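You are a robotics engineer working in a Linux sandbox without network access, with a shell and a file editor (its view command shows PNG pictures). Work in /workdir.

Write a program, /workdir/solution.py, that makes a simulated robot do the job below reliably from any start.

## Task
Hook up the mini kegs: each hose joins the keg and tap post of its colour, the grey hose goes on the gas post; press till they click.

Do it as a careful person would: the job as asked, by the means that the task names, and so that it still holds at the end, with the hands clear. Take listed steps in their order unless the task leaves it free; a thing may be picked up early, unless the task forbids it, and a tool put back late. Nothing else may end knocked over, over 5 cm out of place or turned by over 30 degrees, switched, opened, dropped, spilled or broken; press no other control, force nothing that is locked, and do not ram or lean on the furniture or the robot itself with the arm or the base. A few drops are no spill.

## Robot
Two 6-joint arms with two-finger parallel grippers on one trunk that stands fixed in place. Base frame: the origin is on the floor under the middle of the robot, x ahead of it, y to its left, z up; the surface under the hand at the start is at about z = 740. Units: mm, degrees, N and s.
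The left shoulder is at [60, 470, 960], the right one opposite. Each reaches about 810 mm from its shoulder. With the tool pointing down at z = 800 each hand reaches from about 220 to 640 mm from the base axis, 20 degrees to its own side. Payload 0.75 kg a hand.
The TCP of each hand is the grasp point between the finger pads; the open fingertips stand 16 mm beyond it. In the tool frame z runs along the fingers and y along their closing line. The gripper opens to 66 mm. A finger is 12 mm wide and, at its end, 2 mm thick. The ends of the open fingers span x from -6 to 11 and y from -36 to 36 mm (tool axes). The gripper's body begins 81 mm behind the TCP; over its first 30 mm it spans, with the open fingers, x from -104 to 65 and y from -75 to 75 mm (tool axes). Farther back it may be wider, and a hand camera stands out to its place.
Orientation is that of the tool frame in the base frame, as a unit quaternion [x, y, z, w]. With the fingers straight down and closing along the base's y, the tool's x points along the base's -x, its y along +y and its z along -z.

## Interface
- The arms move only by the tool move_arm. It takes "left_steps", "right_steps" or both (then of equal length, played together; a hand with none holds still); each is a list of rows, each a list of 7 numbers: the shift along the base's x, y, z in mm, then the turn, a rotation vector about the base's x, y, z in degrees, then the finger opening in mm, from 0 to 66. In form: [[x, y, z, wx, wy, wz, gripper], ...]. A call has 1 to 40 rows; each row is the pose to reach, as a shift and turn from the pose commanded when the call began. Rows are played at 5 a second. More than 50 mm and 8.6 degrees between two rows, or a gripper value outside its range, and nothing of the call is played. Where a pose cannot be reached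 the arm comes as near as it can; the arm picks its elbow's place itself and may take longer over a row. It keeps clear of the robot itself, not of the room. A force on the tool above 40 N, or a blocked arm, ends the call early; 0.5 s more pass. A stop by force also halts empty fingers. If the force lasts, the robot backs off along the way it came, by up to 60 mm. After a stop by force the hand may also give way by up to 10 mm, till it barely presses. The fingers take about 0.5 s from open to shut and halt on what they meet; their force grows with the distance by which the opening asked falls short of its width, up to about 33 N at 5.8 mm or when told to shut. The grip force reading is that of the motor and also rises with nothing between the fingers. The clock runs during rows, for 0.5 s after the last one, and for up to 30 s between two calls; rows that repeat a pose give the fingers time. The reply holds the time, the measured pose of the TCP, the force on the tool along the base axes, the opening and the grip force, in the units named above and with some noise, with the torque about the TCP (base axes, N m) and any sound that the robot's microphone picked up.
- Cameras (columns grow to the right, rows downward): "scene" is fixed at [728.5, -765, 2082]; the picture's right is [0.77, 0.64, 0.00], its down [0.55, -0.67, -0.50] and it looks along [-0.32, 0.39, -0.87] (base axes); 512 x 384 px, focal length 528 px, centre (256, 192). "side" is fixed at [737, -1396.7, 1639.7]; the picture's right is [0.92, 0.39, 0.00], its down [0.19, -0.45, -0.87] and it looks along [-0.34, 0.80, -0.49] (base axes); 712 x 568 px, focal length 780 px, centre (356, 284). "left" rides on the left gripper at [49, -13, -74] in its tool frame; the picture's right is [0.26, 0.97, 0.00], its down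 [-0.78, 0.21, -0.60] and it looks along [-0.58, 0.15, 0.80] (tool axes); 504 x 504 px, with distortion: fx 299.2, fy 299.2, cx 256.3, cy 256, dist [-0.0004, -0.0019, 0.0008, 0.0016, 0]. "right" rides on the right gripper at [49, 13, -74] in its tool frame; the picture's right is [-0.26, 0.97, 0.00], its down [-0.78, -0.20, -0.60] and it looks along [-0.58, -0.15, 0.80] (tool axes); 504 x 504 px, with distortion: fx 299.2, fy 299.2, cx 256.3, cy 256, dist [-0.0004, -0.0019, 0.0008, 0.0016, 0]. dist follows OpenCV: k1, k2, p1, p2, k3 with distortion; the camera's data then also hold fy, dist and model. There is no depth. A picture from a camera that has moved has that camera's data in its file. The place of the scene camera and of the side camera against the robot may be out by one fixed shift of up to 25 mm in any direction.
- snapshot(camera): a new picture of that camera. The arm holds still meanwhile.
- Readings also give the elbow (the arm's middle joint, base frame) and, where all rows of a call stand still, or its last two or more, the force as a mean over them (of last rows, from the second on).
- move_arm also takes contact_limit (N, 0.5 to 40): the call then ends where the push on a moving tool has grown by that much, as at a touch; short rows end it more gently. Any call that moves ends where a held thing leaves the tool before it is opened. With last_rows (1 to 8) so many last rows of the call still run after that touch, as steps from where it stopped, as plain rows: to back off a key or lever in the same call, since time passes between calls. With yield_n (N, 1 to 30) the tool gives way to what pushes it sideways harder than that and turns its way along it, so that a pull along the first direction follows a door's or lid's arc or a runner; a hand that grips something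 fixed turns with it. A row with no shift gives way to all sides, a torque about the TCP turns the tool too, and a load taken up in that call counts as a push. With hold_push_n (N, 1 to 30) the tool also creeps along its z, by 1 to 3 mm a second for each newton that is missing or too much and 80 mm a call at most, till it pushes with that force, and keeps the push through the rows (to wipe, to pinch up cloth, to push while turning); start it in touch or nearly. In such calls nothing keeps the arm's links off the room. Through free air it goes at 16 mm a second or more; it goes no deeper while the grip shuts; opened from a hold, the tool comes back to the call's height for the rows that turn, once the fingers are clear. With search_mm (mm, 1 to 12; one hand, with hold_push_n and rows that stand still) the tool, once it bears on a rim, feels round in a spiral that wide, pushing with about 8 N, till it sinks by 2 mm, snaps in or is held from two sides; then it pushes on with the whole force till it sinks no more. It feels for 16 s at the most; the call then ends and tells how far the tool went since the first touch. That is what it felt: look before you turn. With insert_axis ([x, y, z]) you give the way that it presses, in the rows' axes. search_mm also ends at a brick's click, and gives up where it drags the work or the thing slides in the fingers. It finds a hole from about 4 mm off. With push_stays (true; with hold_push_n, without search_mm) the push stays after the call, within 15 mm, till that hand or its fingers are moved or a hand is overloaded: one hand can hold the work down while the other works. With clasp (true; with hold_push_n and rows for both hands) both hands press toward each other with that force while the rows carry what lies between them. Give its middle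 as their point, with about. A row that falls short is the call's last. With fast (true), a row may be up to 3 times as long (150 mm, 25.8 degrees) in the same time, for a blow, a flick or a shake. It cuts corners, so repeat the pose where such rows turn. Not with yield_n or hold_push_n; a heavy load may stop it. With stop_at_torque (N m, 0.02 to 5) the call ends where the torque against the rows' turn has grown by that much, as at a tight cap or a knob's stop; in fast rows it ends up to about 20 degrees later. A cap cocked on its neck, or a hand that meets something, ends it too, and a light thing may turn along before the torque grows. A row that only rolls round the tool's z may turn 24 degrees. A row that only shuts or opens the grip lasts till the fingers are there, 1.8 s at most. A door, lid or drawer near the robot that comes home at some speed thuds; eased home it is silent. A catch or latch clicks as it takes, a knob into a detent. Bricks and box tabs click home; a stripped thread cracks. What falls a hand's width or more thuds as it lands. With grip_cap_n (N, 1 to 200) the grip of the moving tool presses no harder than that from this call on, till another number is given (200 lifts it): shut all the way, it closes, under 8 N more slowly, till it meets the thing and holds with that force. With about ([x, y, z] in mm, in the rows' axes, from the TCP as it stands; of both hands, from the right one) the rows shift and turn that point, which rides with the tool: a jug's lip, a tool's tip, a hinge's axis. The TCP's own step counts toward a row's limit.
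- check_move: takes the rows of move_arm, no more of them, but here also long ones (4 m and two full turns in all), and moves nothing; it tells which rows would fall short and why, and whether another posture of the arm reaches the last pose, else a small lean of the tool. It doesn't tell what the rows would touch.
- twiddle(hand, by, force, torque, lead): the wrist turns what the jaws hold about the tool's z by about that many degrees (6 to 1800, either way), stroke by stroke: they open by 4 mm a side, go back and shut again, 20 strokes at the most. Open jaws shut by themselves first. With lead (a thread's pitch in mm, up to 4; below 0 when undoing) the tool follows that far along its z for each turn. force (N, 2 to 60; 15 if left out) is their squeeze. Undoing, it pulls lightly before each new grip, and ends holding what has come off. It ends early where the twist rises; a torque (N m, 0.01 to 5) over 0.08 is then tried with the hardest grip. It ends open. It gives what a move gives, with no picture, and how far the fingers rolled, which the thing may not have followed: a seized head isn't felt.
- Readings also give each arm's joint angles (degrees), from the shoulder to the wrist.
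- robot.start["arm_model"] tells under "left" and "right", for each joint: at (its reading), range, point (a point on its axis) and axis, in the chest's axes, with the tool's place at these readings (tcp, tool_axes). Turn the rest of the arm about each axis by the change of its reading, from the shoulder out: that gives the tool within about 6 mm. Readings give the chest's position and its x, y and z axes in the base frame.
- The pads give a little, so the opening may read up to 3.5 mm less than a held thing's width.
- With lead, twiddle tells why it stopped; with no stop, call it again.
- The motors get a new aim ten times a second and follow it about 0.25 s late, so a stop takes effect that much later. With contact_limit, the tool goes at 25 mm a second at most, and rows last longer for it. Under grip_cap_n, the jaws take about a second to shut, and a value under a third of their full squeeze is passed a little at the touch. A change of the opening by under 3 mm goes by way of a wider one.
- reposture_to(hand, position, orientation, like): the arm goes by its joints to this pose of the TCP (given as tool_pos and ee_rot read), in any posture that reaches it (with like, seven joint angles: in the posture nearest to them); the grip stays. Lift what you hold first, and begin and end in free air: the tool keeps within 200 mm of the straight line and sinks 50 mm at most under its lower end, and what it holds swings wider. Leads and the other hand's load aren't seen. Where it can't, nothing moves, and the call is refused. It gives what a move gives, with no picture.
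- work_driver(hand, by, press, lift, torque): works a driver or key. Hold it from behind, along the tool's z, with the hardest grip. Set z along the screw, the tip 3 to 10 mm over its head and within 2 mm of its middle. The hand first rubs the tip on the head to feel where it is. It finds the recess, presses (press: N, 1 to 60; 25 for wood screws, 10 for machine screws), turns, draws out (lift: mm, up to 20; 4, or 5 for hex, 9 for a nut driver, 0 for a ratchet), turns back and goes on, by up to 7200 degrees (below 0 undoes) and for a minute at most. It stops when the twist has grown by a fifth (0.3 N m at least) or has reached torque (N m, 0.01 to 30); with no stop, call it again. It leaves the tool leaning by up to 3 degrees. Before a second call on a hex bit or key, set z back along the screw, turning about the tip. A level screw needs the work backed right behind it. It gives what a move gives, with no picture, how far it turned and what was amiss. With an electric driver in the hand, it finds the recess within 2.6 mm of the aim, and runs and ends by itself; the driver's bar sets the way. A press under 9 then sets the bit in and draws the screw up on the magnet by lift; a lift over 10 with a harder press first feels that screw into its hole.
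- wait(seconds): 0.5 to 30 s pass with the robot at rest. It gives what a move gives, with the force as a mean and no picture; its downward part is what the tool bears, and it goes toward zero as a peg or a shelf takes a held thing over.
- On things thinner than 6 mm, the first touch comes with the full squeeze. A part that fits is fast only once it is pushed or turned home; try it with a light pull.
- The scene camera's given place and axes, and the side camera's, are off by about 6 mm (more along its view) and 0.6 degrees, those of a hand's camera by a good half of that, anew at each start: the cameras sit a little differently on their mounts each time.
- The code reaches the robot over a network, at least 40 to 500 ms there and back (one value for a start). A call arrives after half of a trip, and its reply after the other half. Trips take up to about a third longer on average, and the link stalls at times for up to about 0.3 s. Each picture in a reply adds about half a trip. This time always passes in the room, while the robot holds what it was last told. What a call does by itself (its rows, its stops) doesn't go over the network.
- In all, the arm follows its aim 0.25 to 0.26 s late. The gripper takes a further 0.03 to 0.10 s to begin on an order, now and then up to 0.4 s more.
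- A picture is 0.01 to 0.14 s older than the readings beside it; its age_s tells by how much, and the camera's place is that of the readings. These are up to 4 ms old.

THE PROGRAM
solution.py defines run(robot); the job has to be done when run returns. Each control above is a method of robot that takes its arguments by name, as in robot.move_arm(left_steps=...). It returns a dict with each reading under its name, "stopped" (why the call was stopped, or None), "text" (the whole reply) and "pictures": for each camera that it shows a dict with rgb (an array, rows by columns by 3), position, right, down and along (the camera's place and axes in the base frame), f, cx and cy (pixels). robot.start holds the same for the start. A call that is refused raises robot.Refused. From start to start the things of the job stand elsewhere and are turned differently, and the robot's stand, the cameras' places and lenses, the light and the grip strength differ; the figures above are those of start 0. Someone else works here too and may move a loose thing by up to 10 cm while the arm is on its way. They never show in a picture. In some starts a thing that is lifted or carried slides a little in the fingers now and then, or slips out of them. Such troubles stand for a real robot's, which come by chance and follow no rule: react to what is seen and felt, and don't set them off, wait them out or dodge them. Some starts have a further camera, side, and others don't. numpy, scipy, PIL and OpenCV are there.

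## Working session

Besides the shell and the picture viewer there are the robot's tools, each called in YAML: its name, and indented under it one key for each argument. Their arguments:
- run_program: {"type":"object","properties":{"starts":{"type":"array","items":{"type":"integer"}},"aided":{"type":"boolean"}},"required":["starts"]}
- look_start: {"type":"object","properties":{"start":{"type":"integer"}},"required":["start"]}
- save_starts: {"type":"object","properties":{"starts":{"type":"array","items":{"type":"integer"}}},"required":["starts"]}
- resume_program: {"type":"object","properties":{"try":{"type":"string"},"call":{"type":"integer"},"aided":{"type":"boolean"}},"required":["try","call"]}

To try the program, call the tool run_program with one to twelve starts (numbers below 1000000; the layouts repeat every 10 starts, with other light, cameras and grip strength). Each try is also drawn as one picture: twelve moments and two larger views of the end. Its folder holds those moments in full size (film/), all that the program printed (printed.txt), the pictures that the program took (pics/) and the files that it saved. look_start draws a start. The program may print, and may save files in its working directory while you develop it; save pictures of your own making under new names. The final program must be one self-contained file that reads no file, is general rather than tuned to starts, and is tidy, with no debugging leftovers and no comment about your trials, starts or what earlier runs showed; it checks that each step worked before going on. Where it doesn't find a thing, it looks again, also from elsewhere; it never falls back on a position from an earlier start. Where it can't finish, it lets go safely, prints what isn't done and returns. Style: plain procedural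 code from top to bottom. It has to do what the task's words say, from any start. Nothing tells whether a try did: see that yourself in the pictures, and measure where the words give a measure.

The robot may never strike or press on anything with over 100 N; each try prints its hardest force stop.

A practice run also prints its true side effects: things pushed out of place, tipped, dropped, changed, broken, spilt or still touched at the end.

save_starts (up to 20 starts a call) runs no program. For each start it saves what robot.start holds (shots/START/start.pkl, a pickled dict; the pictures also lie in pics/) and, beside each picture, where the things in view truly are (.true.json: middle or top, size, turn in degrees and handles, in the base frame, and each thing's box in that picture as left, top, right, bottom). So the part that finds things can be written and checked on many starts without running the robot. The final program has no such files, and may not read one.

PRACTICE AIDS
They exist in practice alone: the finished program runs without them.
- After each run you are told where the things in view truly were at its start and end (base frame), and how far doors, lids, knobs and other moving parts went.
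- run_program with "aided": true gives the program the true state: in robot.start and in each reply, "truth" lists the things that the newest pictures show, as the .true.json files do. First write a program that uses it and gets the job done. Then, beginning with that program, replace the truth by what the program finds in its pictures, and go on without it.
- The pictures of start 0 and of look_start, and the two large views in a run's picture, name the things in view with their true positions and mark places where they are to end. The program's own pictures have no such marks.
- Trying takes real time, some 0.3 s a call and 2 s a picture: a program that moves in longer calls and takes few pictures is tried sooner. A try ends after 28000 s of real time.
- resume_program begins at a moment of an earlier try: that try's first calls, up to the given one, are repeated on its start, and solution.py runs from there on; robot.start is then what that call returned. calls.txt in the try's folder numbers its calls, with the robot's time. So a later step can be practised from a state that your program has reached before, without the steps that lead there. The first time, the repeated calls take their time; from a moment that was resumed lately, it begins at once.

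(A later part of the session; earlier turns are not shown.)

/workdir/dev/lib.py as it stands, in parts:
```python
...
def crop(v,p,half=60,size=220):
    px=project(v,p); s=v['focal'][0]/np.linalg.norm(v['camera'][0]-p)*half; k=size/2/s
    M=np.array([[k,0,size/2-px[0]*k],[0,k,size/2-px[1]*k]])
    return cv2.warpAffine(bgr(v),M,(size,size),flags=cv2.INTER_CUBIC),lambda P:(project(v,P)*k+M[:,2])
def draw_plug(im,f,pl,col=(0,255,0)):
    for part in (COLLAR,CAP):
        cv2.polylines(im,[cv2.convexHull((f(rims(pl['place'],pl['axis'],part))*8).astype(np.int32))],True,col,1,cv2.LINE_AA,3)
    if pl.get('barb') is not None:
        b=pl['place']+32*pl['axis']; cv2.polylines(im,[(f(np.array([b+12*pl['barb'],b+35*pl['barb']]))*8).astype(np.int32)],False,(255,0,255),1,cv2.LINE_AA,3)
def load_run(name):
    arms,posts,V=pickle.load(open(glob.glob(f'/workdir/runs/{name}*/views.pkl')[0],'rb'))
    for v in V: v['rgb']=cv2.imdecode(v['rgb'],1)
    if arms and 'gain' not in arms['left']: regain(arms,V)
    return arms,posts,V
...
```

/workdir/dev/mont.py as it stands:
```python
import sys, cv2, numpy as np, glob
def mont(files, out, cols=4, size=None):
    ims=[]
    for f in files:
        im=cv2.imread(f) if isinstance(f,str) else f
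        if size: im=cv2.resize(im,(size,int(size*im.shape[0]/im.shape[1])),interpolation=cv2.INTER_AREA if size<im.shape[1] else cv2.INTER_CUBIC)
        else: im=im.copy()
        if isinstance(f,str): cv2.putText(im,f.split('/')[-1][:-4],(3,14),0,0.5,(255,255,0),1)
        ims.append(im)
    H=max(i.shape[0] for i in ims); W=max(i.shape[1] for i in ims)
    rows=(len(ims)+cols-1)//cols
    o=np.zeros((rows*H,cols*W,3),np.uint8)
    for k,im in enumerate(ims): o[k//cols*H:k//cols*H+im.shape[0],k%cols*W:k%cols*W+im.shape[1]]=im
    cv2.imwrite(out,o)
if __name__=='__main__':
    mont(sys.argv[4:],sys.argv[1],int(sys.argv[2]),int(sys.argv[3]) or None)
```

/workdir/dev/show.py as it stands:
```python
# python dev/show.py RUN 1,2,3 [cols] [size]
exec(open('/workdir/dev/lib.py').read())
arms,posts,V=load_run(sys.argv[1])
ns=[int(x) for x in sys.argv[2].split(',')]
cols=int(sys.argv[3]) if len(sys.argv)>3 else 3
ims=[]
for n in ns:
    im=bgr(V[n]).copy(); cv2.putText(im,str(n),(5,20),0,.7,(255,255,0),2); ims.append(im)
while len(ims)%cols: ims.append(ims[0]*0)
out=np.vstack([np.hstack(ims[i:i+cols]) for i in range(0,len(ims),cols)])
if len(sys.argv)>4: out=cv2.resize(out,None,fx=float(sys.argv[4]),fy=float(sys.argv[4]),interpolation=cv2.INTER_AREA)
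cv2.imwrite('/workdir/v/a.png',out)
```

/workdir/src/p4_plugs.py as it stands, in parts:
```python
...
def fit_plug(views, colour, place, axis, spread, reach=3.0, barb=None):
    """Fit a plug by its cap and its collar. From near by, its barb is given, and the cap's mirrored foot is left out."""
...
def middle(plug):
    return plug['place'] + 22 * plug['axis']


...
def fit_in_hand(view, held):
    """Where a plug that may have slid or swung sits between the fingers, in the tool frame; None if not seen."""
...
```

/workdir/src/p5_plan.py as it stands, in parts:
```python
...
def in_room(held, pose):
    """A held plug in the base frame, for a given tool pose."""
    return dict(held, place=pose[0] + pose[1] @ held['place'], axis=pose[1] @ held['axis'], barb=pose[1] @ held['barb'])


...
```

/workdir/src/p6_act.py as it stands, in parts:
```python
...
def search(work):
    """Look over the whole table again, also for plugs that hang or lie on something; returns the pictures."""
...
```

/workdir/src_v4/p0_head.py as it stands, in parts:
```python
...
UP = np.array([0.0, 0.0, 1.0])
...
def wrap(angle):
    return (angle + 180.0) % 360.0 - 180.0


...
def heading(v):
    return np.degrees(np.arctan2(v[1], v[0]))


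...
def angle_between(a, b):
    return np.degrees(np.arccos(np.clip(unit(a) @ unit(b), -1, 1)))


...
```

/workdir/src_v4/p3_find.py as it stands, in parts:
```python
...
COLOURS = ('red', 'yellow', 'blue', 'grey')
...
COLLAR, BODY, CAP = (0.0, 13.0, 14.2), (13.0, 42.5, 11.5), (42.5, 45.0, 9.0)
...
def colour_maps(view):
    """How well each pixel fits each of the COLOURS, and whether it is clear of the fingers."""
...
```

```bash
cd /workdir; grep -v -E "refit|hoses|post |grip 2[23]|hand #| on " runs/044_start140/dbg.txt | cut -c1-260 | sed -E 's/ stock [0-9.]+s//' | head -60
```

```text
  42  [17, 18, 19] red[318 246 762] t0 b146 m0.47; red[ 314 -315  762] t3 b69 m0.45; yel[303 210 763] t3 b-114 m0.54; yel[ 296 -350  762] t1 b-58 m0.49; blu[375 181 762] t0 b28 m0.61; blu[ 370 -379  763] t8 b69 m0.43; gre[ 338 -365  764] t12 b-37 m0
  42 ready 35s {'kr': [485, -44, 919], 'kb': [485, 218, 919], 'ky': [485, 88, 919], 'tr': [482, -174, 824], 'tb': [481, -244, 823], 'ty': [481, -313, 823], 'tg': [480, -383, 822]}
  86  [20, 21, 22] red[317 246 763] t1 b146 m0.60; yel[303 210 764] t3 b-116 m0.58; blu[374 181 763] t1 b27 m0.58 | all 7
 112  [23, 24, 25] red[ 314 -315  762] t2 b69 m0.54; yel[ 297 -350  762] t2 b-58 m0.43; blu[ 371 -379  763] t8 b70 m0.42; gre[ 339 -365  764] t12 b-38 m0.20 | all 7
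 130  [26, 27, 28] red[ 315 -315  762] t2 b69 m0.53; yel[ 297 -350  762] t2 b-59 m0.47; blu[ 371 -378  763] t9 b69 m0.45; gre[ 331 -363  765] t19 b-25 m0.16 | all 7
 147  [29, 30, 31] red[318 246 763] t0 b146 m0.62; yel[303 210 763] t3 b-115 m0.63; blu[375 181 763] t1 b28 m0.54 | all 7
 147 JOB 2.3s SEAT keg blue left (27, 30, 15, 0) 0.5 blu[375 181 763] t1 b28 m0.54 
 186   PRESS ok b-120 4/7N<6,t1> 3/11N<5,t1> 2/15N<4,t1> 2/21N<3,t1> -2/-6N<0,t1>* [1.2 0.9] n8
 200  [35, 36, 37] red[317 246 762] t0 b148 m0.61; yel[302 210 764] t2 b-114 m0.61 | all 6
 200 JOB 1.5s SEAT keg yellow left (27, 15, 195, 0) 0.9 yel[302 210 764] t2 b-114 m0.61 
 245   PRESS ON b150 11/2N<12,t1> 6/6N<7,t4> 5/6N<5,t4> 5/15N<5,t4> 4/21N<5,t5> 4/20N<4,t5> 4/5N<4,t5> [-0.1  1.4] n8
 296   CAP False 0/8N<4,t4>(-0,0) -0/13N<4,t5>(-0,1) -0/20N<4,t5>(-1,1) -0/20N<4,t5>(-1,1) -1/21N<4,t6>(-1,2) -1/20N<3,t6>(-1,2) -1/19N<3,t6>(-1,2) -1/24N<3,t6>(-1,2) -1/24N<3,t5>(-1,1) -1/29N<3,t5>(-0,2) -2/25N<3,t6>(-1,2) -2/3N<2,t5>(-1,2) l [-1.3  2. ]| -1/
 335   CAP True -2/11N<1,t4>(-0,-1) -2/17N<1,t4>(-0,-1) -2/22N<1,t4>(0,-1) -2/21N<1,t5>(0,-1) -2/26N<1,t5>(0,-0) -2/18N<1,t6>(-1,0) -2/18N<1,t6>(-0,-0) -2/25N<1,t6>(-1,0) -2/25N<1,t6>(-0,-0) -2/27N<0,t5>(0,-0)* -2/-4N<0,t3>(0,-0) l [ 0.2 -0.3]|
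 356  [47, 48, 49] red[ 299 -263  762] t62 b39 m0.60; yel[ 282 -298  754] t95 b-136 m0.43; blu[ 370 -318  761] t1 b89 m0.54; gre[ 308 -379  754] t94 b-78 m0.46 | all 5
 367  [50, 51, 52] red[ 299 -263  763] t61 b41 m0.57; yel[ 283 -297  755] t93 b94 m0.41; blu[ 370 -319  761] t1 b90 m0.50; gre[ 308 -378  754] t95 b-83 m0.37 | all 5
 378  [53, 54, 55] red[ 299 -263  763] t61 b41 m0.60; yel[ 283 -298  755] t95 b79 m0.38; blu[ 371 -319  761] t1 b90 m0.54; gre[ 308 -379  754] t94 b-78 m0.37 | all 5
 378 JOB 1.9s SEAT tap blue right (26, 0, 195, 0) 0.2 blu[ 371 -319  761] t1 b90 m0.54 
 423   PRESS ok b165 4/10N<5,t1> 3/14N<4,t1> 3/17N<4,t1> -1/20N<0,t2>* -1/-1N<0,t2> [-0.1 -0.1] n8
 443  [59, 60, 61] red[318 247 763] t0 b122 m0.62 | all 4
 443 JOB 4.6s SEAT keg red left (27, 30, 165, -12) 3.0 red[318 247 763] t0 b122 m0.62 
 485   PRESS ok b150 6/4N<7,t8> 6/14N<7,t8> 6/15N<7,t7> 3/21N<4,t4> -0/-9N<0,t3>* [ 0.5 -0.1] n8
 504  [65, 66, 67] red[ 294 -256  756] t89 b41 m0.61; yel[ 284 -295  755] t94 b152 m0.50; gre[ 308 -379  754] t95 b-80 m0.43 | all 3
 504 JOB 1.6s FETCH tap red right (array([ 318. , -213.2,  773.5]), np.float64(847.4690923914104), array([ 368.3, -186.4,  775.6])) 10.4 red[ 294 -256  756] t89 b41 m0.61 
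 519   grip 3.0
 524   draw [ 318.  -213.2  847.5] off [-1.5  0.3  0.3] 3.0 [-0.9  0.9 -7.7]
 528   draw [ 368.3 -186.4  847.8] off [-0.3  0.9 -0.8] 3.0 [-5.9 -5.7 -1.4]
 532   draw [ 367.9 -185.5  775.6] off [ 0.8 -0.3  0.7] 3.0 [-2.8 -2.4  3.3]
 535  FETCHED ('tap', 'red') right 10.4 hidden None at [ 318.  -213.2  773.5] lean 0 top 847 [ 368.3 -186.4  775.6] [-16.7 -26.1 -26. ]
 551  [68, 69, 70] red[ 336 -219  756] t90 b38 m0.55; yel[ 328 -256  754] t94 b85 m0.41 | all 3
 551 JOB 2.3s FETCH tap yellow right (array([ 322.4, -251.6,  801.9]), np.float64(853.8536607208614), array([ 376.4, -329.2,  775.6])) 10.4 yel[ 328 -256  754] t94 b85 m0.41 
 570   grip 12.6
 573   draw [ 322.4 -251.6  853.9] off [-1.9  1.6  0.7] 9.5 [-0.5  0.8 -8.8]
 579   draw [ 376.4 -329.2  854.6] off [-0.2  0.6 -0.6] 8.7 [-5.6 -1.3 -1. ]
 584   draw [ 376.2 -328.5  775.6] off [ 3.4 -0.4  0.9] 7.1 [2.6 1.3 5.3]
 588  FETCHED ('tap', 'yellow') right 10.4 hidden None at [ 322.4 -251.6  801.9] lean 0 top 854 [ 376.4 -329.2  775.6] [-25.9  16.9 -26. ]
 603  [71, 72, 73] red[ 360 -293  765] t43 b33 m0.67; yel[ 346 -367  754] t95 b47 m0.55; gre[ 305 -379  756] t82 b-72 m0.22 | all 3
 603 JOB 2.5s SEAT tap red right (27, 15, 300, 0) 0.2 red[ 360 -293  765] t43 b33 m0.67 
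 639   PRESS MISS b118 16/16N<17,t4> 16/19N<17,t5> [ 0.8 -0.8] n3
 655   PRESS ok b118 5/14N<5,t3> 4/13N<5,t3> 3/15N<4,t3> -1/17N<0,t2>* -1/-4N<0,t2> [-1.7  2.2] n8
 676  [78, 79, 80] yel[ 356 -226  754] t95 b-97 m0.57; gre[ 308 -380  754] t94 b-76 m0.42 | all 2
 687  [81, 82, 83] yel[ 356 -226  755] t95 b-96 m0.54; gre[ 308 -387  754] t99 b-77 m0.26 | all 2
 697  [84, 85, 86] yel[ 356 -226  754] t96 b-100 m0.47; gre[ 307 -380  754] t95 b-77 m0.43 | all 2
 709  [87, 88, 89] yel[ 356 -225  754] t95 b-95 m0.56; gre[ 308 -380  754] t96 b-78 m0.42 | all 2
 709 JOB 0.5s STAND tap yellow right (7, 90, 15, 0) 11.8 yel[ 356 -225  754] t95 b-95 m0.56 
 733   grip 29.1
 743   LEFT yel[ 340 -199  755] t90 b-62 m0.00
 767  [93, 94, 95] yel[ 339 -200  754] t95 b-62 m0.59; gre[ 307 -379  754] t96 b-79 m0.40 | all 2
 767 JOB 0.6s SEAT tap yellow right (8, -55, 180, 0) 10.7 yel[ 339 -200  754] t95 b-62 m0.59 
 782   grip 28.6
 807   PRESS ON b164 11/7N<10,t1> 4/14N<4,t1> 4/13N<4,t1> 4/14N<4,t1> 2/19N<2,t1> 1/28N<2,t1> 2/0N<2,t1> [-0.2 -0.9] n8
 827   CAP True -3/14N<0,t2>(-0,-0)* -3/0N<0,t2>(-1,-0) r [-0.9 -0.3]|
 836  [101, 102, 103] gre[ 307 -380  754] t94 b-76 m0.43 | all 1
 836 JOB 0.9s FETCH tap grey right (array([ 307.4, -430.2,  772.3]), np.float64(847.9266372323858), array([ 358.3, -390.7,  775.6])) 10.0 gre[ 307 -380  754] t94 b-76 m0.43 
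 848   grip 3.7
 853   draw [ 307.4 -430.2  847.9] off [ 0.9 -0.3  1.4] 3.7 [ 1.  -0.1 -6.5]
 857   draw [ 358.3 -390.7  849.3] off [ 1.3  0.8 -1.4] 3.7 [-6.8 -1.  -1.2]
 862   draw [ 359.5 -390.   775.6] off [-0.3 -0.7  0.3] 3.7 [-0.8 -1.1  4.5]
 866  FETCHED ('tap', 'grey') right 10.0 hidden None at [ 307.4 -430.2  772.3] lean 15 top 848 [ 358.3 -390.7  775.6] [ -8.2  28.4 -26. ]
 876  [104, 105, 106] gre[ 336 -349  755] t94 b-61 m0.27 | all 1
 876 JOB 0.7s SEAT tap grey right (8, -55, 165, 0) 11.1 gre[ 336 -349  755] t94 b-61 m0.27 
```

```bash
cd /workdir && grep -v -E "refit|hoses|post |grip 2[23]|hand #| on |stock" runs/044_start130/dbg.txt | cut -c1-230 | head -90
```

```text
  50 ready 35s {'kr': [485, -43, 918], 'kb': [485, 219, 919], 'ky': [485, 88, 918], 'tr': [482, -173, 823], 'tb': [482, -243, 823], 'ty': [481, -313, 823], 'tg': [480, -383, 822]}
 161 JOB 2.8s STAND tap grey right (26, 0, 30, 0) 5.7 gre[ 337 -365  764] t11 b-34 m0.24 
 200   LEFT gre[ 350 -502  763] t0 b-4 m0.00
 248 JOB 3.1s STAND tap grey right (27, 15, 195, 0) 6.9 gre[ 357 -499  764] t11 b2 m0.21 
 284   LEFT gre[ 349 -584  762] t0 b-14 m0.00
 306 JOB 2.3s SEAT tap blue right (27, 15, 195, 0) 1.5 blu[ 412 -555  761] t0 b119 m0.49 
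 326   grip 25.1
 351   PRESS ON b180 14/6N<15,t5> 8/13N<11,t11> 8/9N<11,t11> 8/12N<11,t11> 7/15N<10,t10> 3/18N<6,t6> 3/-0N<6,t4> [0.9 2.8] n8
 374   CAP True -1/12N<5,t2>(0,-1) -1/15N<4,t3>(-0,-1) -2/18N<3,t3>(-0,-2) -6/18N<0,t2>(1,-1)* -5/-0N<0,t1>(1,-2) r [ 1.4 -1.5]|
 402 JOB 2.1s SEAT keg blue left (27, 30, 0, 0) 0.3 blu[373  -1 763] t1 b2 m0.56 
 446   PRESS ok b-106 4/8N<6,t1> 3/13N<5,t1> 2/18N<4,t1> -2/18N<0,t1>* -2/0N<0,t1> [1.3 0.7] n8
 462 JOB 2.1s SEAT keg yellow left (27, 15, 165, 0) 0.7 yel[304 212 765] t1 b-119 m0.56 
 511   PRESS ON b150 14/3N<12,t1> 9/6N<7,t1> 7/10N<5,t2> 7/15N<5,t4> 7/17N<4,t5> 7/20N<4,t6> 7/2N<4,t6> [-3.7  3.8] n8
 543   CAP True 2/14N<4,t2>(0,-2) 1/18N<4,t4>(-1,-0) 1/19N<3,t4>(-1,0) -1/21N<1,t4>(-1,1) -2/26N<1,t5>(-1,1) -2/23N<1,t5>(-1,1) -2/24N<1,t5>(-1,0) -2/22N<0,t4>(-1,1)* -2/2N<0,t4>(-1,0) l [-0.5  0.5]|
 562 JOB 1.7s SEAT tap red right (26, 0, 0, 0) 0.1 red[ 298 -281  763] t8 b56 m0.54 
 602   PRESS ON b134 10/5N<10,t1> 8/14N<8,t1> 7/12N<8,t1> 7/16N<8,t1> 5/16N<6,t5> 4/21N<6,t5> 4/-1N<6,t5> [-3.  -0.2] n8
 667   CAP False 1/14N<-16,t98>(-0,0) 0/17N<-16,t98>(-1,-0) 0/21N<-16,t98>(-0,-0) -0/24N<-16,t98>(1,1) -0/24N<-16,t98>(-2,0) -1/26N<-16,t98>(0,1) -0/28N<-16,t98>(0,2) -0/29N<-16,t98>(-1,1) -0/28N<-16,t98>(-0,1) -1/30N<-16,t98>(-0,
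 738   CAP False 2/13N<-17,t95>(1,1) 2/18N<-17,t95>(0,1) 2/18N<-17,t95>(0,0) 2/19N<-17,t95>(1,0) 2/23N<-17,t95>(1,0) 2/18N<-17,t95>(0,-1) 2/20N<-17,t95>(1,-1) 2/24N<-17,t95>(1,-1) 2/21N<-17,t95>(1,-1) 2/22N<-17,t95>(1,-1) 2/25N<-1
 738 JOB 3.3s SEAT tap red right (26, 0, 180, 0) 0.0 red[ 481 -170  851] t8 b136 m0.38 
 784   PRESS ON b-179 12/5N<11,t1> 7/13N<-14,t87> 7/9N<-14,t87> 6/14N<-14,t87> 5/18N<-14,t87> 5/21N<-14,t87> 5/1N<-14,t87> [-2.9 -0.2] n8
 850   CAP False 0/12N<-14,t87>(-1,-1) -0/14N<-14,t87>(-2,-1) -0/18N<-14,t87>(-3,-2) -1/21N<-14,t87>(-3,-2) -1/21N<-14,t87>(-3,-2) -1/20N<-14,t87>(-3,-2) -1/20N<-14,t87>(-3,-2) -1/22N<-14,t87>(-3,-2) -1/24N<-14,t87>(-3,-2) -1/24N<
 904   settle off [-1.5 -1.6 -9.1] (6, 6)
 930   CAP False 0/11N<-14,t87>(-0,-1) -0/15N<-14,t87>(-1,-1) -0/17N<-14,t87>(-1,-1) -0/18N<-14,t87>(-1,-1) -0/17N<-14,t87>(-2,-2) -0/18N<-14,t87>(-2,-2) -0/19N<-14,t87>(-2,-2) -0/17N<-14,t87>(-2,-3) -0/18N<-14,t87>(-3,-3) -1/18N<
 952 JOB 2.3s SEAT keg red left (27, 30, 165, -12) 4.2 red[318 248 764] t1 b152 m0.54 
1000   PRESS ok b150 6/12N<7,t5> 6/11N<6,t5> 6/14N<6,t5> 4/17N<4,t3> -0/17N<0,t2>* -0/-2N<0,t2> [-0.8  2.8] n9
1025 JOB 1.3s SEAT tap red right (26, 0, 180, 0) 0.0 red[ 481 -174  849] t3 b178 m0.27 
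1066   PRESS ON b165 10/5N<-16,t90> 5/10N<-16,t90> 4/10N<-16,t90> 4/16N<-16,t90> 4/18N<-16,t90> 3/22N<-16,t90> 3/-1N<-16,t90> [-1.   0.3] n8
1127   CAP False -0/13N<-16,t90>(2,4) -1/18N<-16,t90>(0,3) -1/24N<-16,t90>(0,2) -1/23N<-16,t90>(1,2) -2/26N<-16,t90>(0,2) -2/26N<-16,t90>(0,2) -2/25N<-16,t90>(1,3) -2/23N<-16,t90>(0,2) -2/26N<-16,t90>(1,2) -2/33N<-16,t90>(-0,3) -2
1202   CAP False -1/14N<-16,t90>(-1,1) -1/15N<-16,t90>(-1,0) -1/24N<-16,t90>(-1,0) -1/22N<-16,t90>(-0,1) -2/26N<-16,t90>(-0,1) -2/21N<-16,t90>(-1,1) -2/24N<-16,t90>(-0,1) -2/26N<-16,t90>(-1,0) -2/24N<-16,t90>(-0,0) -2/27N<-16,t90>
1273 SEARCHED
1298     ! ['right'] row 3 (right hand): the held thing left the tool None  [ 393.2 -153.4  845.4] 0.2
1298   grip 0.2
1303  FETCHED ('tap', 'yellow') right 14.0 hidden 73.0 at [ 393.9 -152.8  848.3] lean 0 top 1062 [ 307.  -190.   824.5] [  44.8   -1.9 -107.5]
1356 SEARCHED
1377   settle off [-1.1  0.7 -2.7] (2, 1.2)
1379   grip 0.0
1383  FETCHED ('tap', 'yellow') left 26.8 hidden 277.0 at [402.   15.1 999.9] lean 40 top 1030 [402.9 -93.9 880.3] [ -49.9   42.  -200.5]
1436 SEARCHED
1464   grip 5.5
1479   draw [ 416.8 -142.6 1025.4] off [-2.9  3.1  2.1] 5.5 [ -3.4   0.3 -10.3]
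1486   settle off [-2.5 -2.1 12.7] (99, 99)
1486   draw [ 294.1 -183.5 1027.6] off [ 35.   15.9 -13.8] 5.6 [17.1 20.9 -8.3]
1490   settle off [ -0.8   2.1 -13.6] (99, 99)
1491   draw [ 329.1 -167.6  815.5] off [  0.7  -4.8 177.7] 5.5 [-1.4 -1.3 -5.3]
1494  FETCHED ('tap', 'yellow') right 19.4 hidden 61.0 at [ 416.8 -142.6  834.2] lean 0 top 1025 [ 294.1 -183.5  815.5] [ 57.8  -8.4 -92.5]
1510 JOB 0.7s SEAT tap yellow right (8, -55, 195, 0) 10.5 yel[ 412 -214  758] t110 b-120 m0.36 
1522   take FAILED
1539 JOB 1.2s SEAT tap yellow right (7, -70, 195, 0) 15.2 yel[ 411 -215  758] t109 b-121 m0.35 
1548   take FAILED
1619 SEARCHED
1641 JOB 0.3s SEAT tap yellow right (8, 55, 0, 0) 7.8 yel[ 414 -220  755] t96 b-111 m0.32 
1670   settle off [1.3 5.1 3.8] (1.5, 1.2)
1673   take FAILED
1686 JOB 0.4s SEAT tap yellow right (8, 55, 0, 0) 8.9 yel[ 409 -223  755] t94 b-104 m0.26 
1700   grip 28.6
1724   PRESS ON b155 14/11N<14,t3> 12/27N<14,t2> 10/8N<11,t1> 10/-2N<11,t2> [-0.3  1.6] n5
1738   CAP False 
1813 SEARCHED
1839 JOB 0.7s SEAT tap yellow right (27, 30, 0, 0) 1.7 yel[ 473 -300  850] t45 b169 m0.19 
1856   LOST yel[ 486 -312  762] t0 b168 m0.00
1924 SEARCHED
1998   grip 4.3
2004   draw [ 382.7 -293.   878.6] off [ 1.  -1.8  0.7] 4.3 [ 0.8 -0.8 -7.5]
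2006   draw [ 373.4 -324.9  879.3] off [-0.1  1.9 -0.6] 4.3 [ 6.9  5.7 -3.5]
2014   draw [ 373.3 -323.   781. ] off [-0.2  0.8 -0.6] 4.4 [-1.   1.4  5.5]
2017  FETCHED ('tap', 'grey') right 10.2 hidden 0 at [ 382.7 -293.   808.6] lean 15 top 879 [ 373.4 -324.9  781. ] [-22.5  22.9 -35. ]
2050 JOB 0.7s FETCH tap yellow right (array([ 440.8, -312.8,  811.9]), np.float64(964.3363762838652), array([ 403.7, -288. ,  797.2])) 22.1 yel[ 437 -290  756] t95 b171 m0.41 
2068   grip 4.8
2079   draw [ 440.8 -312.8  964.3] off [ 1.1 -1.5  0.2] 4.7 [ 0.8  0.5 -6. ]
2083   draw [ 403.7 -288.   964.6] off [-0.1 -0.8  0. ] 4.7 [ 7.6  5.3 -0.7]
2095   draw [ 403.6 -288.8  797.2] off [-1.  -0.3 -0.4] 4.7 [-1.7 -1.   3.3]
2100  FETCHED ('tap', 'yellow') right 22.1 hidden None at [ 440.8 -312.8  811.9] lean 0 top 964 [ 403.7 -288.   797.2] [-52.6  -4.  -62. ]
2114 JOB 0.2s STAND tap yellow right (7, 90, 345, 0) 15.1 yel[ 408 -278  754] t95 b154 m0.42 
2129   grip 30.5
2146   LEFT yel[ 340 -276  756] t90 b-69 m0.00
2161 JOB 0.4s SEAT tap yellow right (8, 55, 345, 0) 8.5 yel[ 366 -263  754] t95 b-175 m0.46 
2176     ! ['right'] row 1 (right hand):  40 N  None  [ 368.5 -262.8  767.1] 48.4
2176   settle off [-1.4 -5.1 -6.7] (1.5, 1.2)
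2180   take FAILED
2199 JOB 0.5s STAND tap yellow right (7, 90, 345, 0) 17.9 yel[ 380 -245  754] t96 b-175 m0.42 
2213   grip 29.9
2229   LEFT yel[ 339 -295  755] t90 b-71 m0.00
2256 JOB 1.7s FETCH tap grey right (array([ 414.9, -347.7,  805.1]), np.float64(905.1866225707917), array([ 325.1, -398.9,  775.6])) 13.2 gre[ 429 -351  754] t83 b21 m0.14 
2269   grip 2.8
2277   draw [ 414.9 -347.7  905.2] off [ 0.6  0.2 -1. ] 2.8 [ 0.4  0.5 -6.7]
2285   draw [ 325.1 -398.9  904.2] off [-0.8  0.7  0.4] 2.8 [ 6.4  1.7 -2.9]
2294   draw [ 324.3 -398.2  775.6] off [-0.5 -0.  -0.3] 2.8 [ 0.3 -0.6  3.4]
2298  FETCHED ('tap', 'grey') right 13.2 hidden None at [ 414.9 -347.7  805.1] lean 15 top 905 [ 325.1 -398.9  775.6] [ 24.9  -3.2 -26. ]
2325 JOB 0.4s SEAT tap yellow right (8, 55, 15, 0) 7.5 yel[ 361 -286  753] t96 b-143 m0.43 
2342   grip 29.4
```

```bash
cd /workdir && cat > dev/t47.py <<'EOF'
import re
exec(open('/workdir/dev/lib.py').read())
for run in sys.argv[1:]:
    arms,posts,V=load_run(run); L=open(glob.glob(f'/workdir/runs/{run}*/dbg.txt')[0]).read().split('\n'); pend=[]
    for l in L:
        if 'refit #' in l: pend.append(int(re.search(r'#(\d+)',l)[1]))
        elif 'grip 2' in l or 'JOB' in l or 'FAILED' in l: pend=[]
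        elif ' CAP ' in l:
            for n in pend:
                v=V[n]; key=min(posts,key=lambda k:np.linalg.norm(posts[k]+60*UP-v['tool'][0])); post=posts[key]
                tr=[x for x in v['truth'] or [] if x['name'].startswith(key[1]) and 'plug' in x['name'] and np.linalg.norm(x['centre']-post-25*UP)<25]
                p,a,q=fit_plug([v],key[1],post+3*UP,UP,(9,9,2,12,12),6.)
                if tr and v['clock']<1100: print(run[-3:],n,key[0][0]+key[1][0],v['hand'][0],'az%4.0f'%heading(-v['tool'][1][:,0]),'true t%d'%tr[0]['tilt'],'barb %4.0f'%wrap(tr[0]['yaw']-90),'fit t%.1f dir %4.0f'%(angle_between(a,UP),heading(a)),'q%.2f'%q,p-post)
            pend=[]
EOF
python dev/t47.py 044_start140 044_start130 043_start142 043_start137 043_start138
```

```text
140 42 ky l az -15 true t4 barb  153 fit t3.3 dir   12 q0.69 [-4.   0.5  4.6]
140 43 ky l az -15 true t3 barb  155 fit t2.6 dir   16 q0.71 [-5.6  0.7  4.6]
140 46 ky l az -75 true t4 barb  155 fit t3.0 dir  145 q0.88 [-1.3  2.1  4. ]
140 100 ty r az -75 true t2 barb  164 fit t1.8 dir  110 q0.88 [0.4 1.6 4.1]
130 56 tb r az  15 true t4 barb -170 fit t5.0 dir   50 q0.84 [-1.5 -0.6  4.5]
130 73 ky l az -61 true t3 barb  150 fit t1.5 dir  -78 q0.56 [-2.4  1.4  3.5]
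130 81 tr r az 120 true t4 barb  135 fit t5.4 dir  127 q0.78 [ 1.5 -0.5  4.6]
130 82 tr r az  90 true t7 barb  135 fit t7.0 dir  121 q0.62 [ 0.6 -2.1  3.8]
130 86 tr r az 165 true t10 barb  137 fit t12.6 dir  142 q0.80 [ 2.7 -0.4  4.7]
130 87 tr r az 165 true t8 barb  137 fit t12.5 dir  153 q0.67 [ 4.2 -1.3  5. ]
130 93 tr r az   1 true t4 barb  179 fit t1.3 dir -156 q0.80 [-0.5  0.6  3.9]
130 94 tr r az -45 true t3 barb  179 fit t2.5 dir -171 q0.79 [-0.3  1.2  4.2]
130 98 tr r az 135 true t3 barb  179 fit t3.5 dir -175 q0.91 [1.6 0.5 3.7]
130 99 tr r az 165 true t3 barb  179 fit t5.0 dir -174 q0.94 [2.4 0.3 3.3]
130 113 tr r az -30 true t3 barb  165 fit t1.2 dir -158 q0.69 [-1.   1.3  4.3]
142 54 tb r az  15 true t3 barb -174 fit t1.4 dir  176 q0.87 [-0.8 -0.3  3.2]
142 69 kr l az -30 true t3 barb  160 fit t1.1 dir  121 q0.78 [-0.4  0.4  2.9]
142 78 tr r az  -0 true t2 barb  172 fit t0.6 dir -154 q0.98 [-0.8  0.3  4. ]
142 79 tr r az  58 true t3 barb  176 fit t1.8 dir  132 q0.81 [-1.2 -2.6  4.5]
142 82 tr r az  74 true t3 barb  179 fit t6.2 dir -136 q0.86 [0.9 0.1 4.2]
142 83 tr r az  14 true t4 barb -179 fit t2.8 dir -128 q0.91 [-1.5  0.2  2.7]
137 51 kb l az   0 true t3 barb -163 fit t2.1 dir -178 q0.83 [ 0.7 -0.9  2.6]
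137 68 kr r az  45 true t4 barb  154 fit t5.2 dir   68 q0.61 [-2.9 -2.4  4.2]
137 69 kr r az  89 true t3 barb  154 fit t3.9 dir -123 q0.95 [-1.1 -3.6  4.2]
137 72 kr r az  75 true t1 barb  155 fit t0.0 dir -101 q1.00 [-1.5 -2.3  2. ]
137 73 kr l az -45 true t0 barb  155 fit t2.4 dir  -28 q0.89 [-3.5  2.5  3. ]
137 81 ky l az -30 true t1 barb  166 fit t3.7 dir  -27 q0.79 [-1.4  0.5  4.6]
137 95 tr r az  16 true t3 barb -149 fit t2.0 dir -144 q0.76 [-0.8  0.3  3.8]
137 96 tr r az  91 true t3 barb -148 fit t3.2 dir -137 q0.86 [ 0.7 -1.   4.2]
137 111 kr r az  75 true t0 barb  155 fit t0.5 dir   -5 q0.97 [-1.5 -1.8  2. ]
137 112 kr l az -45 true t1 barb  155 fit t2.2 dir  -37 q0.85 [-2.9  2.4  3.1]
137 115 ky l az -74 true t0 barb  166 fit t1.7 dir  122 q0.93 [-1.8  2.8  3.8]
137 116 ky l az -31 true t0 barb  166 fit t1.3 dir  -18 q0.89 [-2.9  1.1  2.3]
138 58 kb l az -30 true t3 barb -164 fit t2.7 dir  164 q0.74 [-2.2  0.7  4. ]
138 59 kb l az  15 true t4 barb -162 fit t4.6 dir -176 q0.83 [-0.8 -0.5  3.8]
138 67 tr r az  60 true t3 barb -115 fit t3.6 dir -134 q0.79 [-1.1 -1.1  3.5]
138 75 ky l az -45 true t3 barb  -87 fit t1.5 dir   -5 q0.90 [-2.4  2.7  4.2]
138 90 kr r az  45 true t3 barb  132 fit t5.4 dir   80 q0.75 [-3.8 -3.3  4.3]
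```

```bash
cd /workdir && grep -v -E "hoses|post |stock" runs/044_start130/dbg.txt | awk '$1>2325' | cut -c1-200 | sed -E 's/\(-?[0-9],-?[0-9]\)//g' | head -70;  awk '$1>876' runs/044_start140/dbg.txt | grep -v -E "hoses|post |stock| on " | cut -c1-200
```

```text
2332   refit #318 [0.8 0.4 0.6] q0.80
2342   grip 29.4
2344   hand #319 open28.6 pad[-0.7 -1.8 20. ] lean50 roll2.5 q0.61
2352   hand #320 open28.3 pad[-1.4 -2.2 20. ] lean50 roll3.2 q0.54
2354   hand #321 open28.7 pad[-1.5 -2.2 19.9] lean50 roll3.0 q0.66
2368   PRESS ON b-153 12/5N<14,t8> 8/13N<10,t10> 8/9N<10,t10> 7/13N<9,t11> 5/17N<8,t12> 4/21N<7,t12> 4/-0N<7,t12> [3.2 5.7] n8
2368   hand #322 open28.5 pad[-1.4 -1.9 18.4] lean49 roll2.3 q0.59
2378   refit #323 [ 0.5 -2.5  0.1] q0.38
2382   refit #324 [ 1.  -1.2  0.2] q0.37
2382   CAP False 
2399  on yellow [ 480 -312  822] [325, 326, 327] [1.1 2.4 6.1] t9 m0.36
2406   refit #328 [ 2.4 -1.5  0.4] q0.52
2430   CAP True 2/17N<7,t12> 1/20N<7,t11> 1/24N<6,t10> 1/28N<6,t9> 1/28N<6,t8> 1/24N<5,t6> 0/25N<5,t7> -0/26N<5,t5> -1/28N<4,t6> -1/32N<4,t7>(-1,-
2446 JOB 0.3s SEAT tap grey right (8, 55, 0, 0) 6.6 gre[ 302 -398  754] t95 b-171 m0.45 
2454   refit #332 [ 0.6  1.1 -0. ] q0.49
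2462   grip 30.7
2464   hand #333 open30.7 None
2472   hand #334 open30.7 None
2474   hand #335 open30.7 None
2476   hand #336 open30.7 None
2478   hand #337 open30.7 None
2480   hand #338 open30.7 None
2482   hand #339 open30.7 None
2486   hand #340 open30.7 pad[0.  0.3 3.6] lean22 roll1.9 q0.45
2495   hand #341 open30.7 pad[1.1 0.8 9.5] lean49 roll0.8 q0.41
2504   hand #342 open30.7 pad[-1.4  2.7  4. ] lean21 roll-2.6 q0.47
2514   hand #343 open30.3 None
2518     ! ['right'] row 1 (right hand): the held thing left the tool None  [ 347.8 -259.6  772.1] 0.0
2518   settle off [ 3.4 -2.4  1.6] (3, 4)
2521   LOST gre[ 356 -270  762] t0 b-32 m0.00
2558 JOB 0.8s STAND tap grey right (7, 90, 0, 0) 17.5 gre[ 412 -376  755] t93 b69 m0.31 
2564   refit #350 [ 0.4 -0.5 -1.7] q0.91
2569   grip 29.1
2571   hand #351 open29.1 pad[-1.2 -0.2  6.2] lean90 roll0.1 q0.96
2580   hand #352 open29.1 pad[-1.4 -0.3  6. ] lean89 roll0.2 q0.88
2589   LEFT gre[ 340 -366  755] t90 b-78 m0.00
2604 JOB 0.4s SEAT tap grey right (8, 55, 15, 0) 9.3 gre[ 354 -378  759] t81 b-144 m0.29 
2612   refit #356 [ 1.6  0.3 -0.3] q0.79
2621   grip 30.3
2623   hand #357 open30.3 None
2631   hand #358 open30.3 None
2633   hand #359 open30.3 None
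2635   hand #360 open30.3 None
2638   hand #361 open30.3 None
2640   hand #362 open30.3 None
2642   hand #363 open30.3 pad[-0.1  0.   7.1] lean54 roll0.7 q0.44
2644   hand #364 open30.3 None
2649   hand #365 open30.3 None
2658   LEFT gre[ 350 -442  763] t0 b-177 m0.00
2697  on yellow [ 480 -312  822] [369, 370, 371] [ 0.8 -0.1 -1.7] t2 m0.52
2717  on blue [ 481 -243  822] [372, 373, 374] [ 0.8  0.3 -1. ] t1 m0.57
2717  on red [ 482 -173  823] [372, 373, 374] [1.8 0.8 4.5] t7 m0.41
2722   refit #375 [ 1.9 -0.5  1. ] q0.90
2741   CAP True -0/10N<4,t5> -0/17N<4,t5> -1/19N<4,t5> -3/19N<2,t3> -4/21N<1,t6> -4/20N<1,t6> -5/21N<0,t3>* -5/2N<0,t3> r [0.4 1.8]|
2748  on red [485 -43 917] [376, 377] [-1.1 -0.4  0.3] t1 m0.54
2768  on yellow [485  88 918] [378, 379] [-1.5  0.6  2.2] t1 m0.55
2779  on blue [484 219 919] [380, 381, 382] [-0.  -0.5 -1.1] t1 m0.57
2838 SEARCHED
2855 JOB 1.3s SEAT tap grey right (27, 15, 345, 0) 1.3 gre[ 351 -439  761] t1 b-179 m0.36 
2866   refit #406 [-1.6  2.  -0.1] q0.48
2872   grip 22.9
2874   hand #407 open22.9 pad[-5.3  0.5 24.4] lean34 roll-2.8 q0.91
2889   hand #408 open22.9 pad[-5.   0.5 24.1] lean34 roll-3.0 q0.82
2902   PRESS ON b-90 11/4N<13,t10> 7/16N<10,t15> 7/12N<10,t15> 7/16N<10,t15> 5/19N<10,t17> 2/21N<10,t18> 3/-2N<10,t18> [-0.1  2. ] n8
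2902   hand #409 open22.9 pad[-1.7  0.8 20. ] lean28 roll-1.9 q0.48
2910   refit #410 [ 0.5  2.8 -0.4] q0.43
2915   refit #411 [1.1 1.4 0. ] q0.44
2915   CAP False 
2933  on grey [ 480 -383  822] [412, 413, 414] [0.7 1.4 0.8] t7 m0.20
2940   refit #415 [0.9 1.7 0.1] q0.41
 884   refit #107 [-0.6 -0.6 -0.4] q0.72
 893   grip 29.7
 894   hand #108 open29.7 None
 903   hand #109 open29.7 pad[-0.1 -1.6 11.1] lean1 roll2.9 q0.40
 907   hand #110 open29.7 None
 909   hand #111 open29.7 pad[ 0.9 -0.8 10.9] lean-91 roll5.1 q0.41
 916   hand #112 open29.6 pad[-0.6 -2.  10.2] lean-67 roll16.3 q1.00
 920   hand #113 open29.6 pad[-0.9 -1.8 10. ] lean-67 roll16.0 q0.90
 926   LEFT gre[ 342 -259  755] t90 b-119 m0.00
 941 JOB 0.4s SEAT tap grey right (7, -70, 195, 0) 10.1 gre[ 338 -290  754] t94 b-77 m0.43 
 951   refit #117 [ 0.8  0.3 -0.3] q0.85
 957   grip 28.9
 958   hand #118 open28.9 pad[-0.8 -0.1  5.8] lean-71 roll0.4 q0.90
 968   hand #119 open28.9 pad[-0.7 -0.2  5.8] lean-71 roll0.4 q0.58
 981   PRESS ok b153 3/10N<5,t4> 2/15N<4,t3> -2/16N<1,t1> -8/20N<-1,t0>* -8/1N<-1,t0> [-1.1 -1.1] n8
1060 END real 1516s pics 133 seated 7
```

View /workdir/runs/044_start130/film.png

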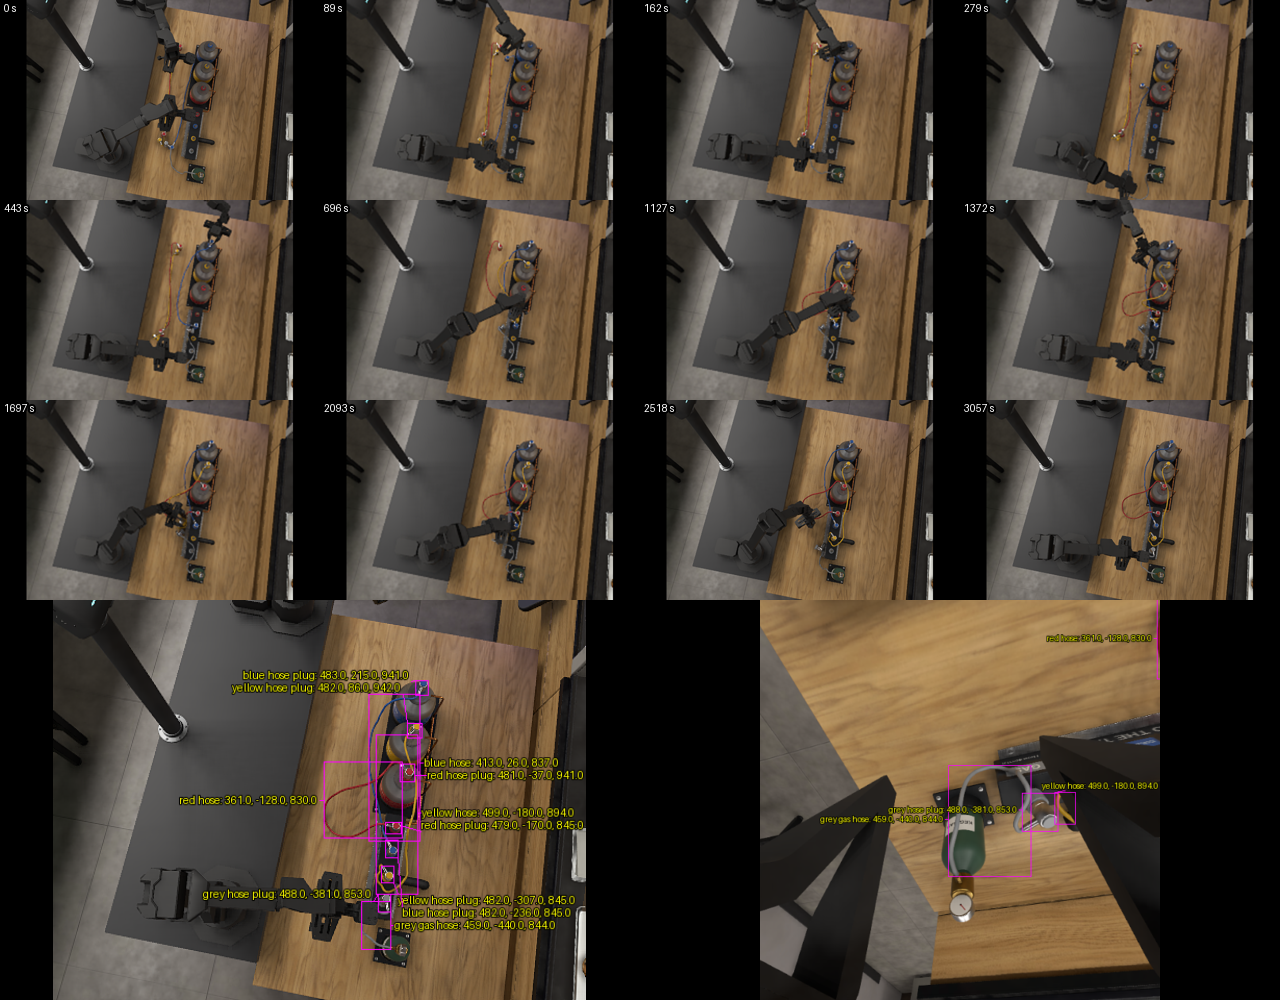

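```bash
cd /workdir && python dev/show.py 044_start130 332,333,356,357,406,407,408,409 4 0.75
```

```text
(no output)
```

View /workdir/v/a.png

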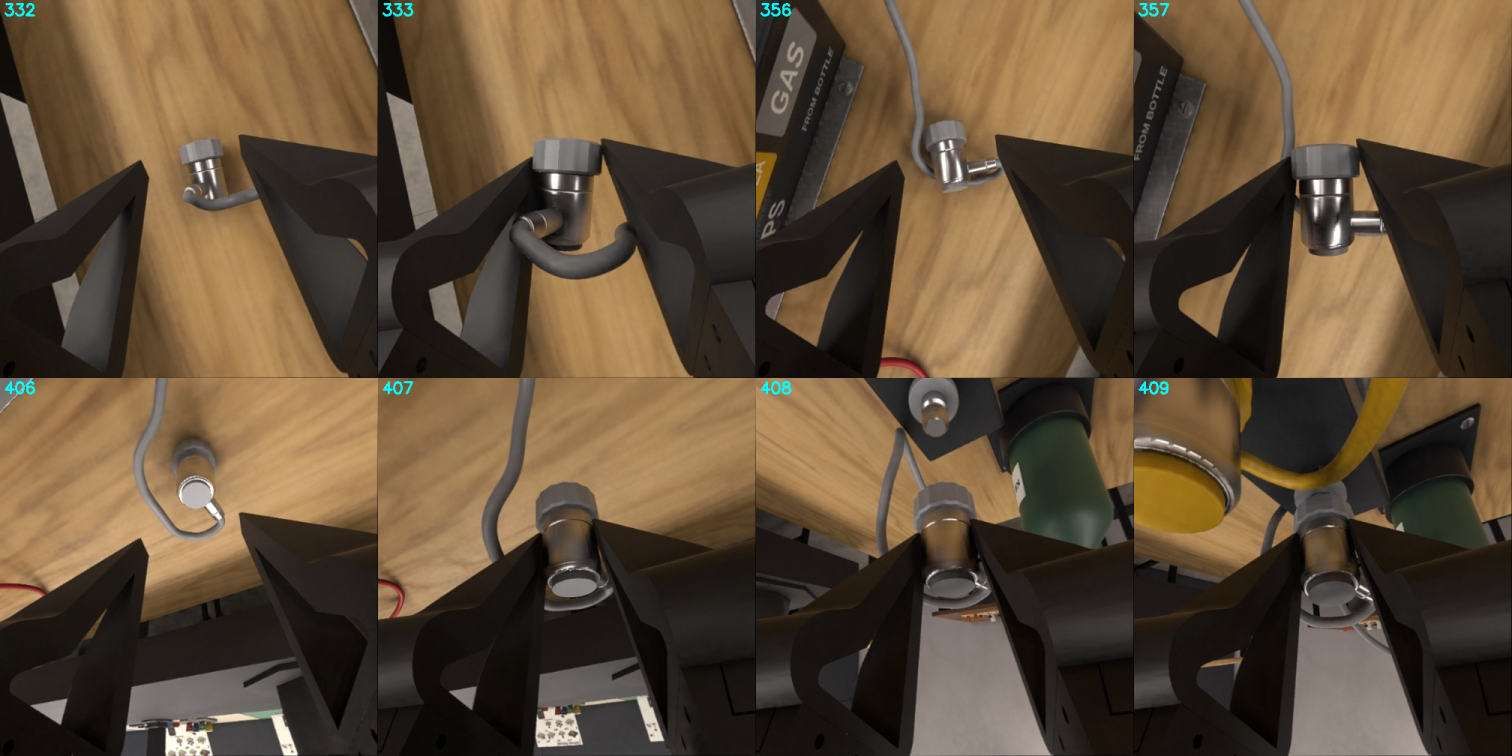

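```bash
cd /workdir && cat > dev/t48.py <<'EOF'
exec(open('/workdir/dev/lib.py').read())
ims=[]
for a in sys.argv[1:]:
    run,ns=a.split(':'); arms,posts,V=load_run(run)
    for n in map(int,ns.split(',')):
        v=V[n]; pr=in_room(v['prior'],v['tool']); fit=fit_in_hand(v,v['prior'])
        im,f=crop(v,middle(pr),36,300); raw=im.copy()
        draw_plug(im,f,dict(pr,barb=None),(255,200,0))
        if fit: draw_plug(im,f,dict(in_room(fit,v['tool']),barb=None),(0,255,0))
        m=colour_maps(v)[0][COLOURS.index(pr['colour'])]
        mm,_=crop(dict(v,rgb=np.dstack([m*255]*3).astype(np.uint8)),middle(pr),36,300)
        cv2.putText(im,str(n),(5,20),0,.6,(255,255,0),2)
        ims.append(np.vstack([im,mm]))
cv2.imwrite('/workdir/v/a.png',np.hstack(ims))
EOF
python dev/t48.py 044_start130:333,357,407,409 044_start140:108
```

```text
(no output)
```

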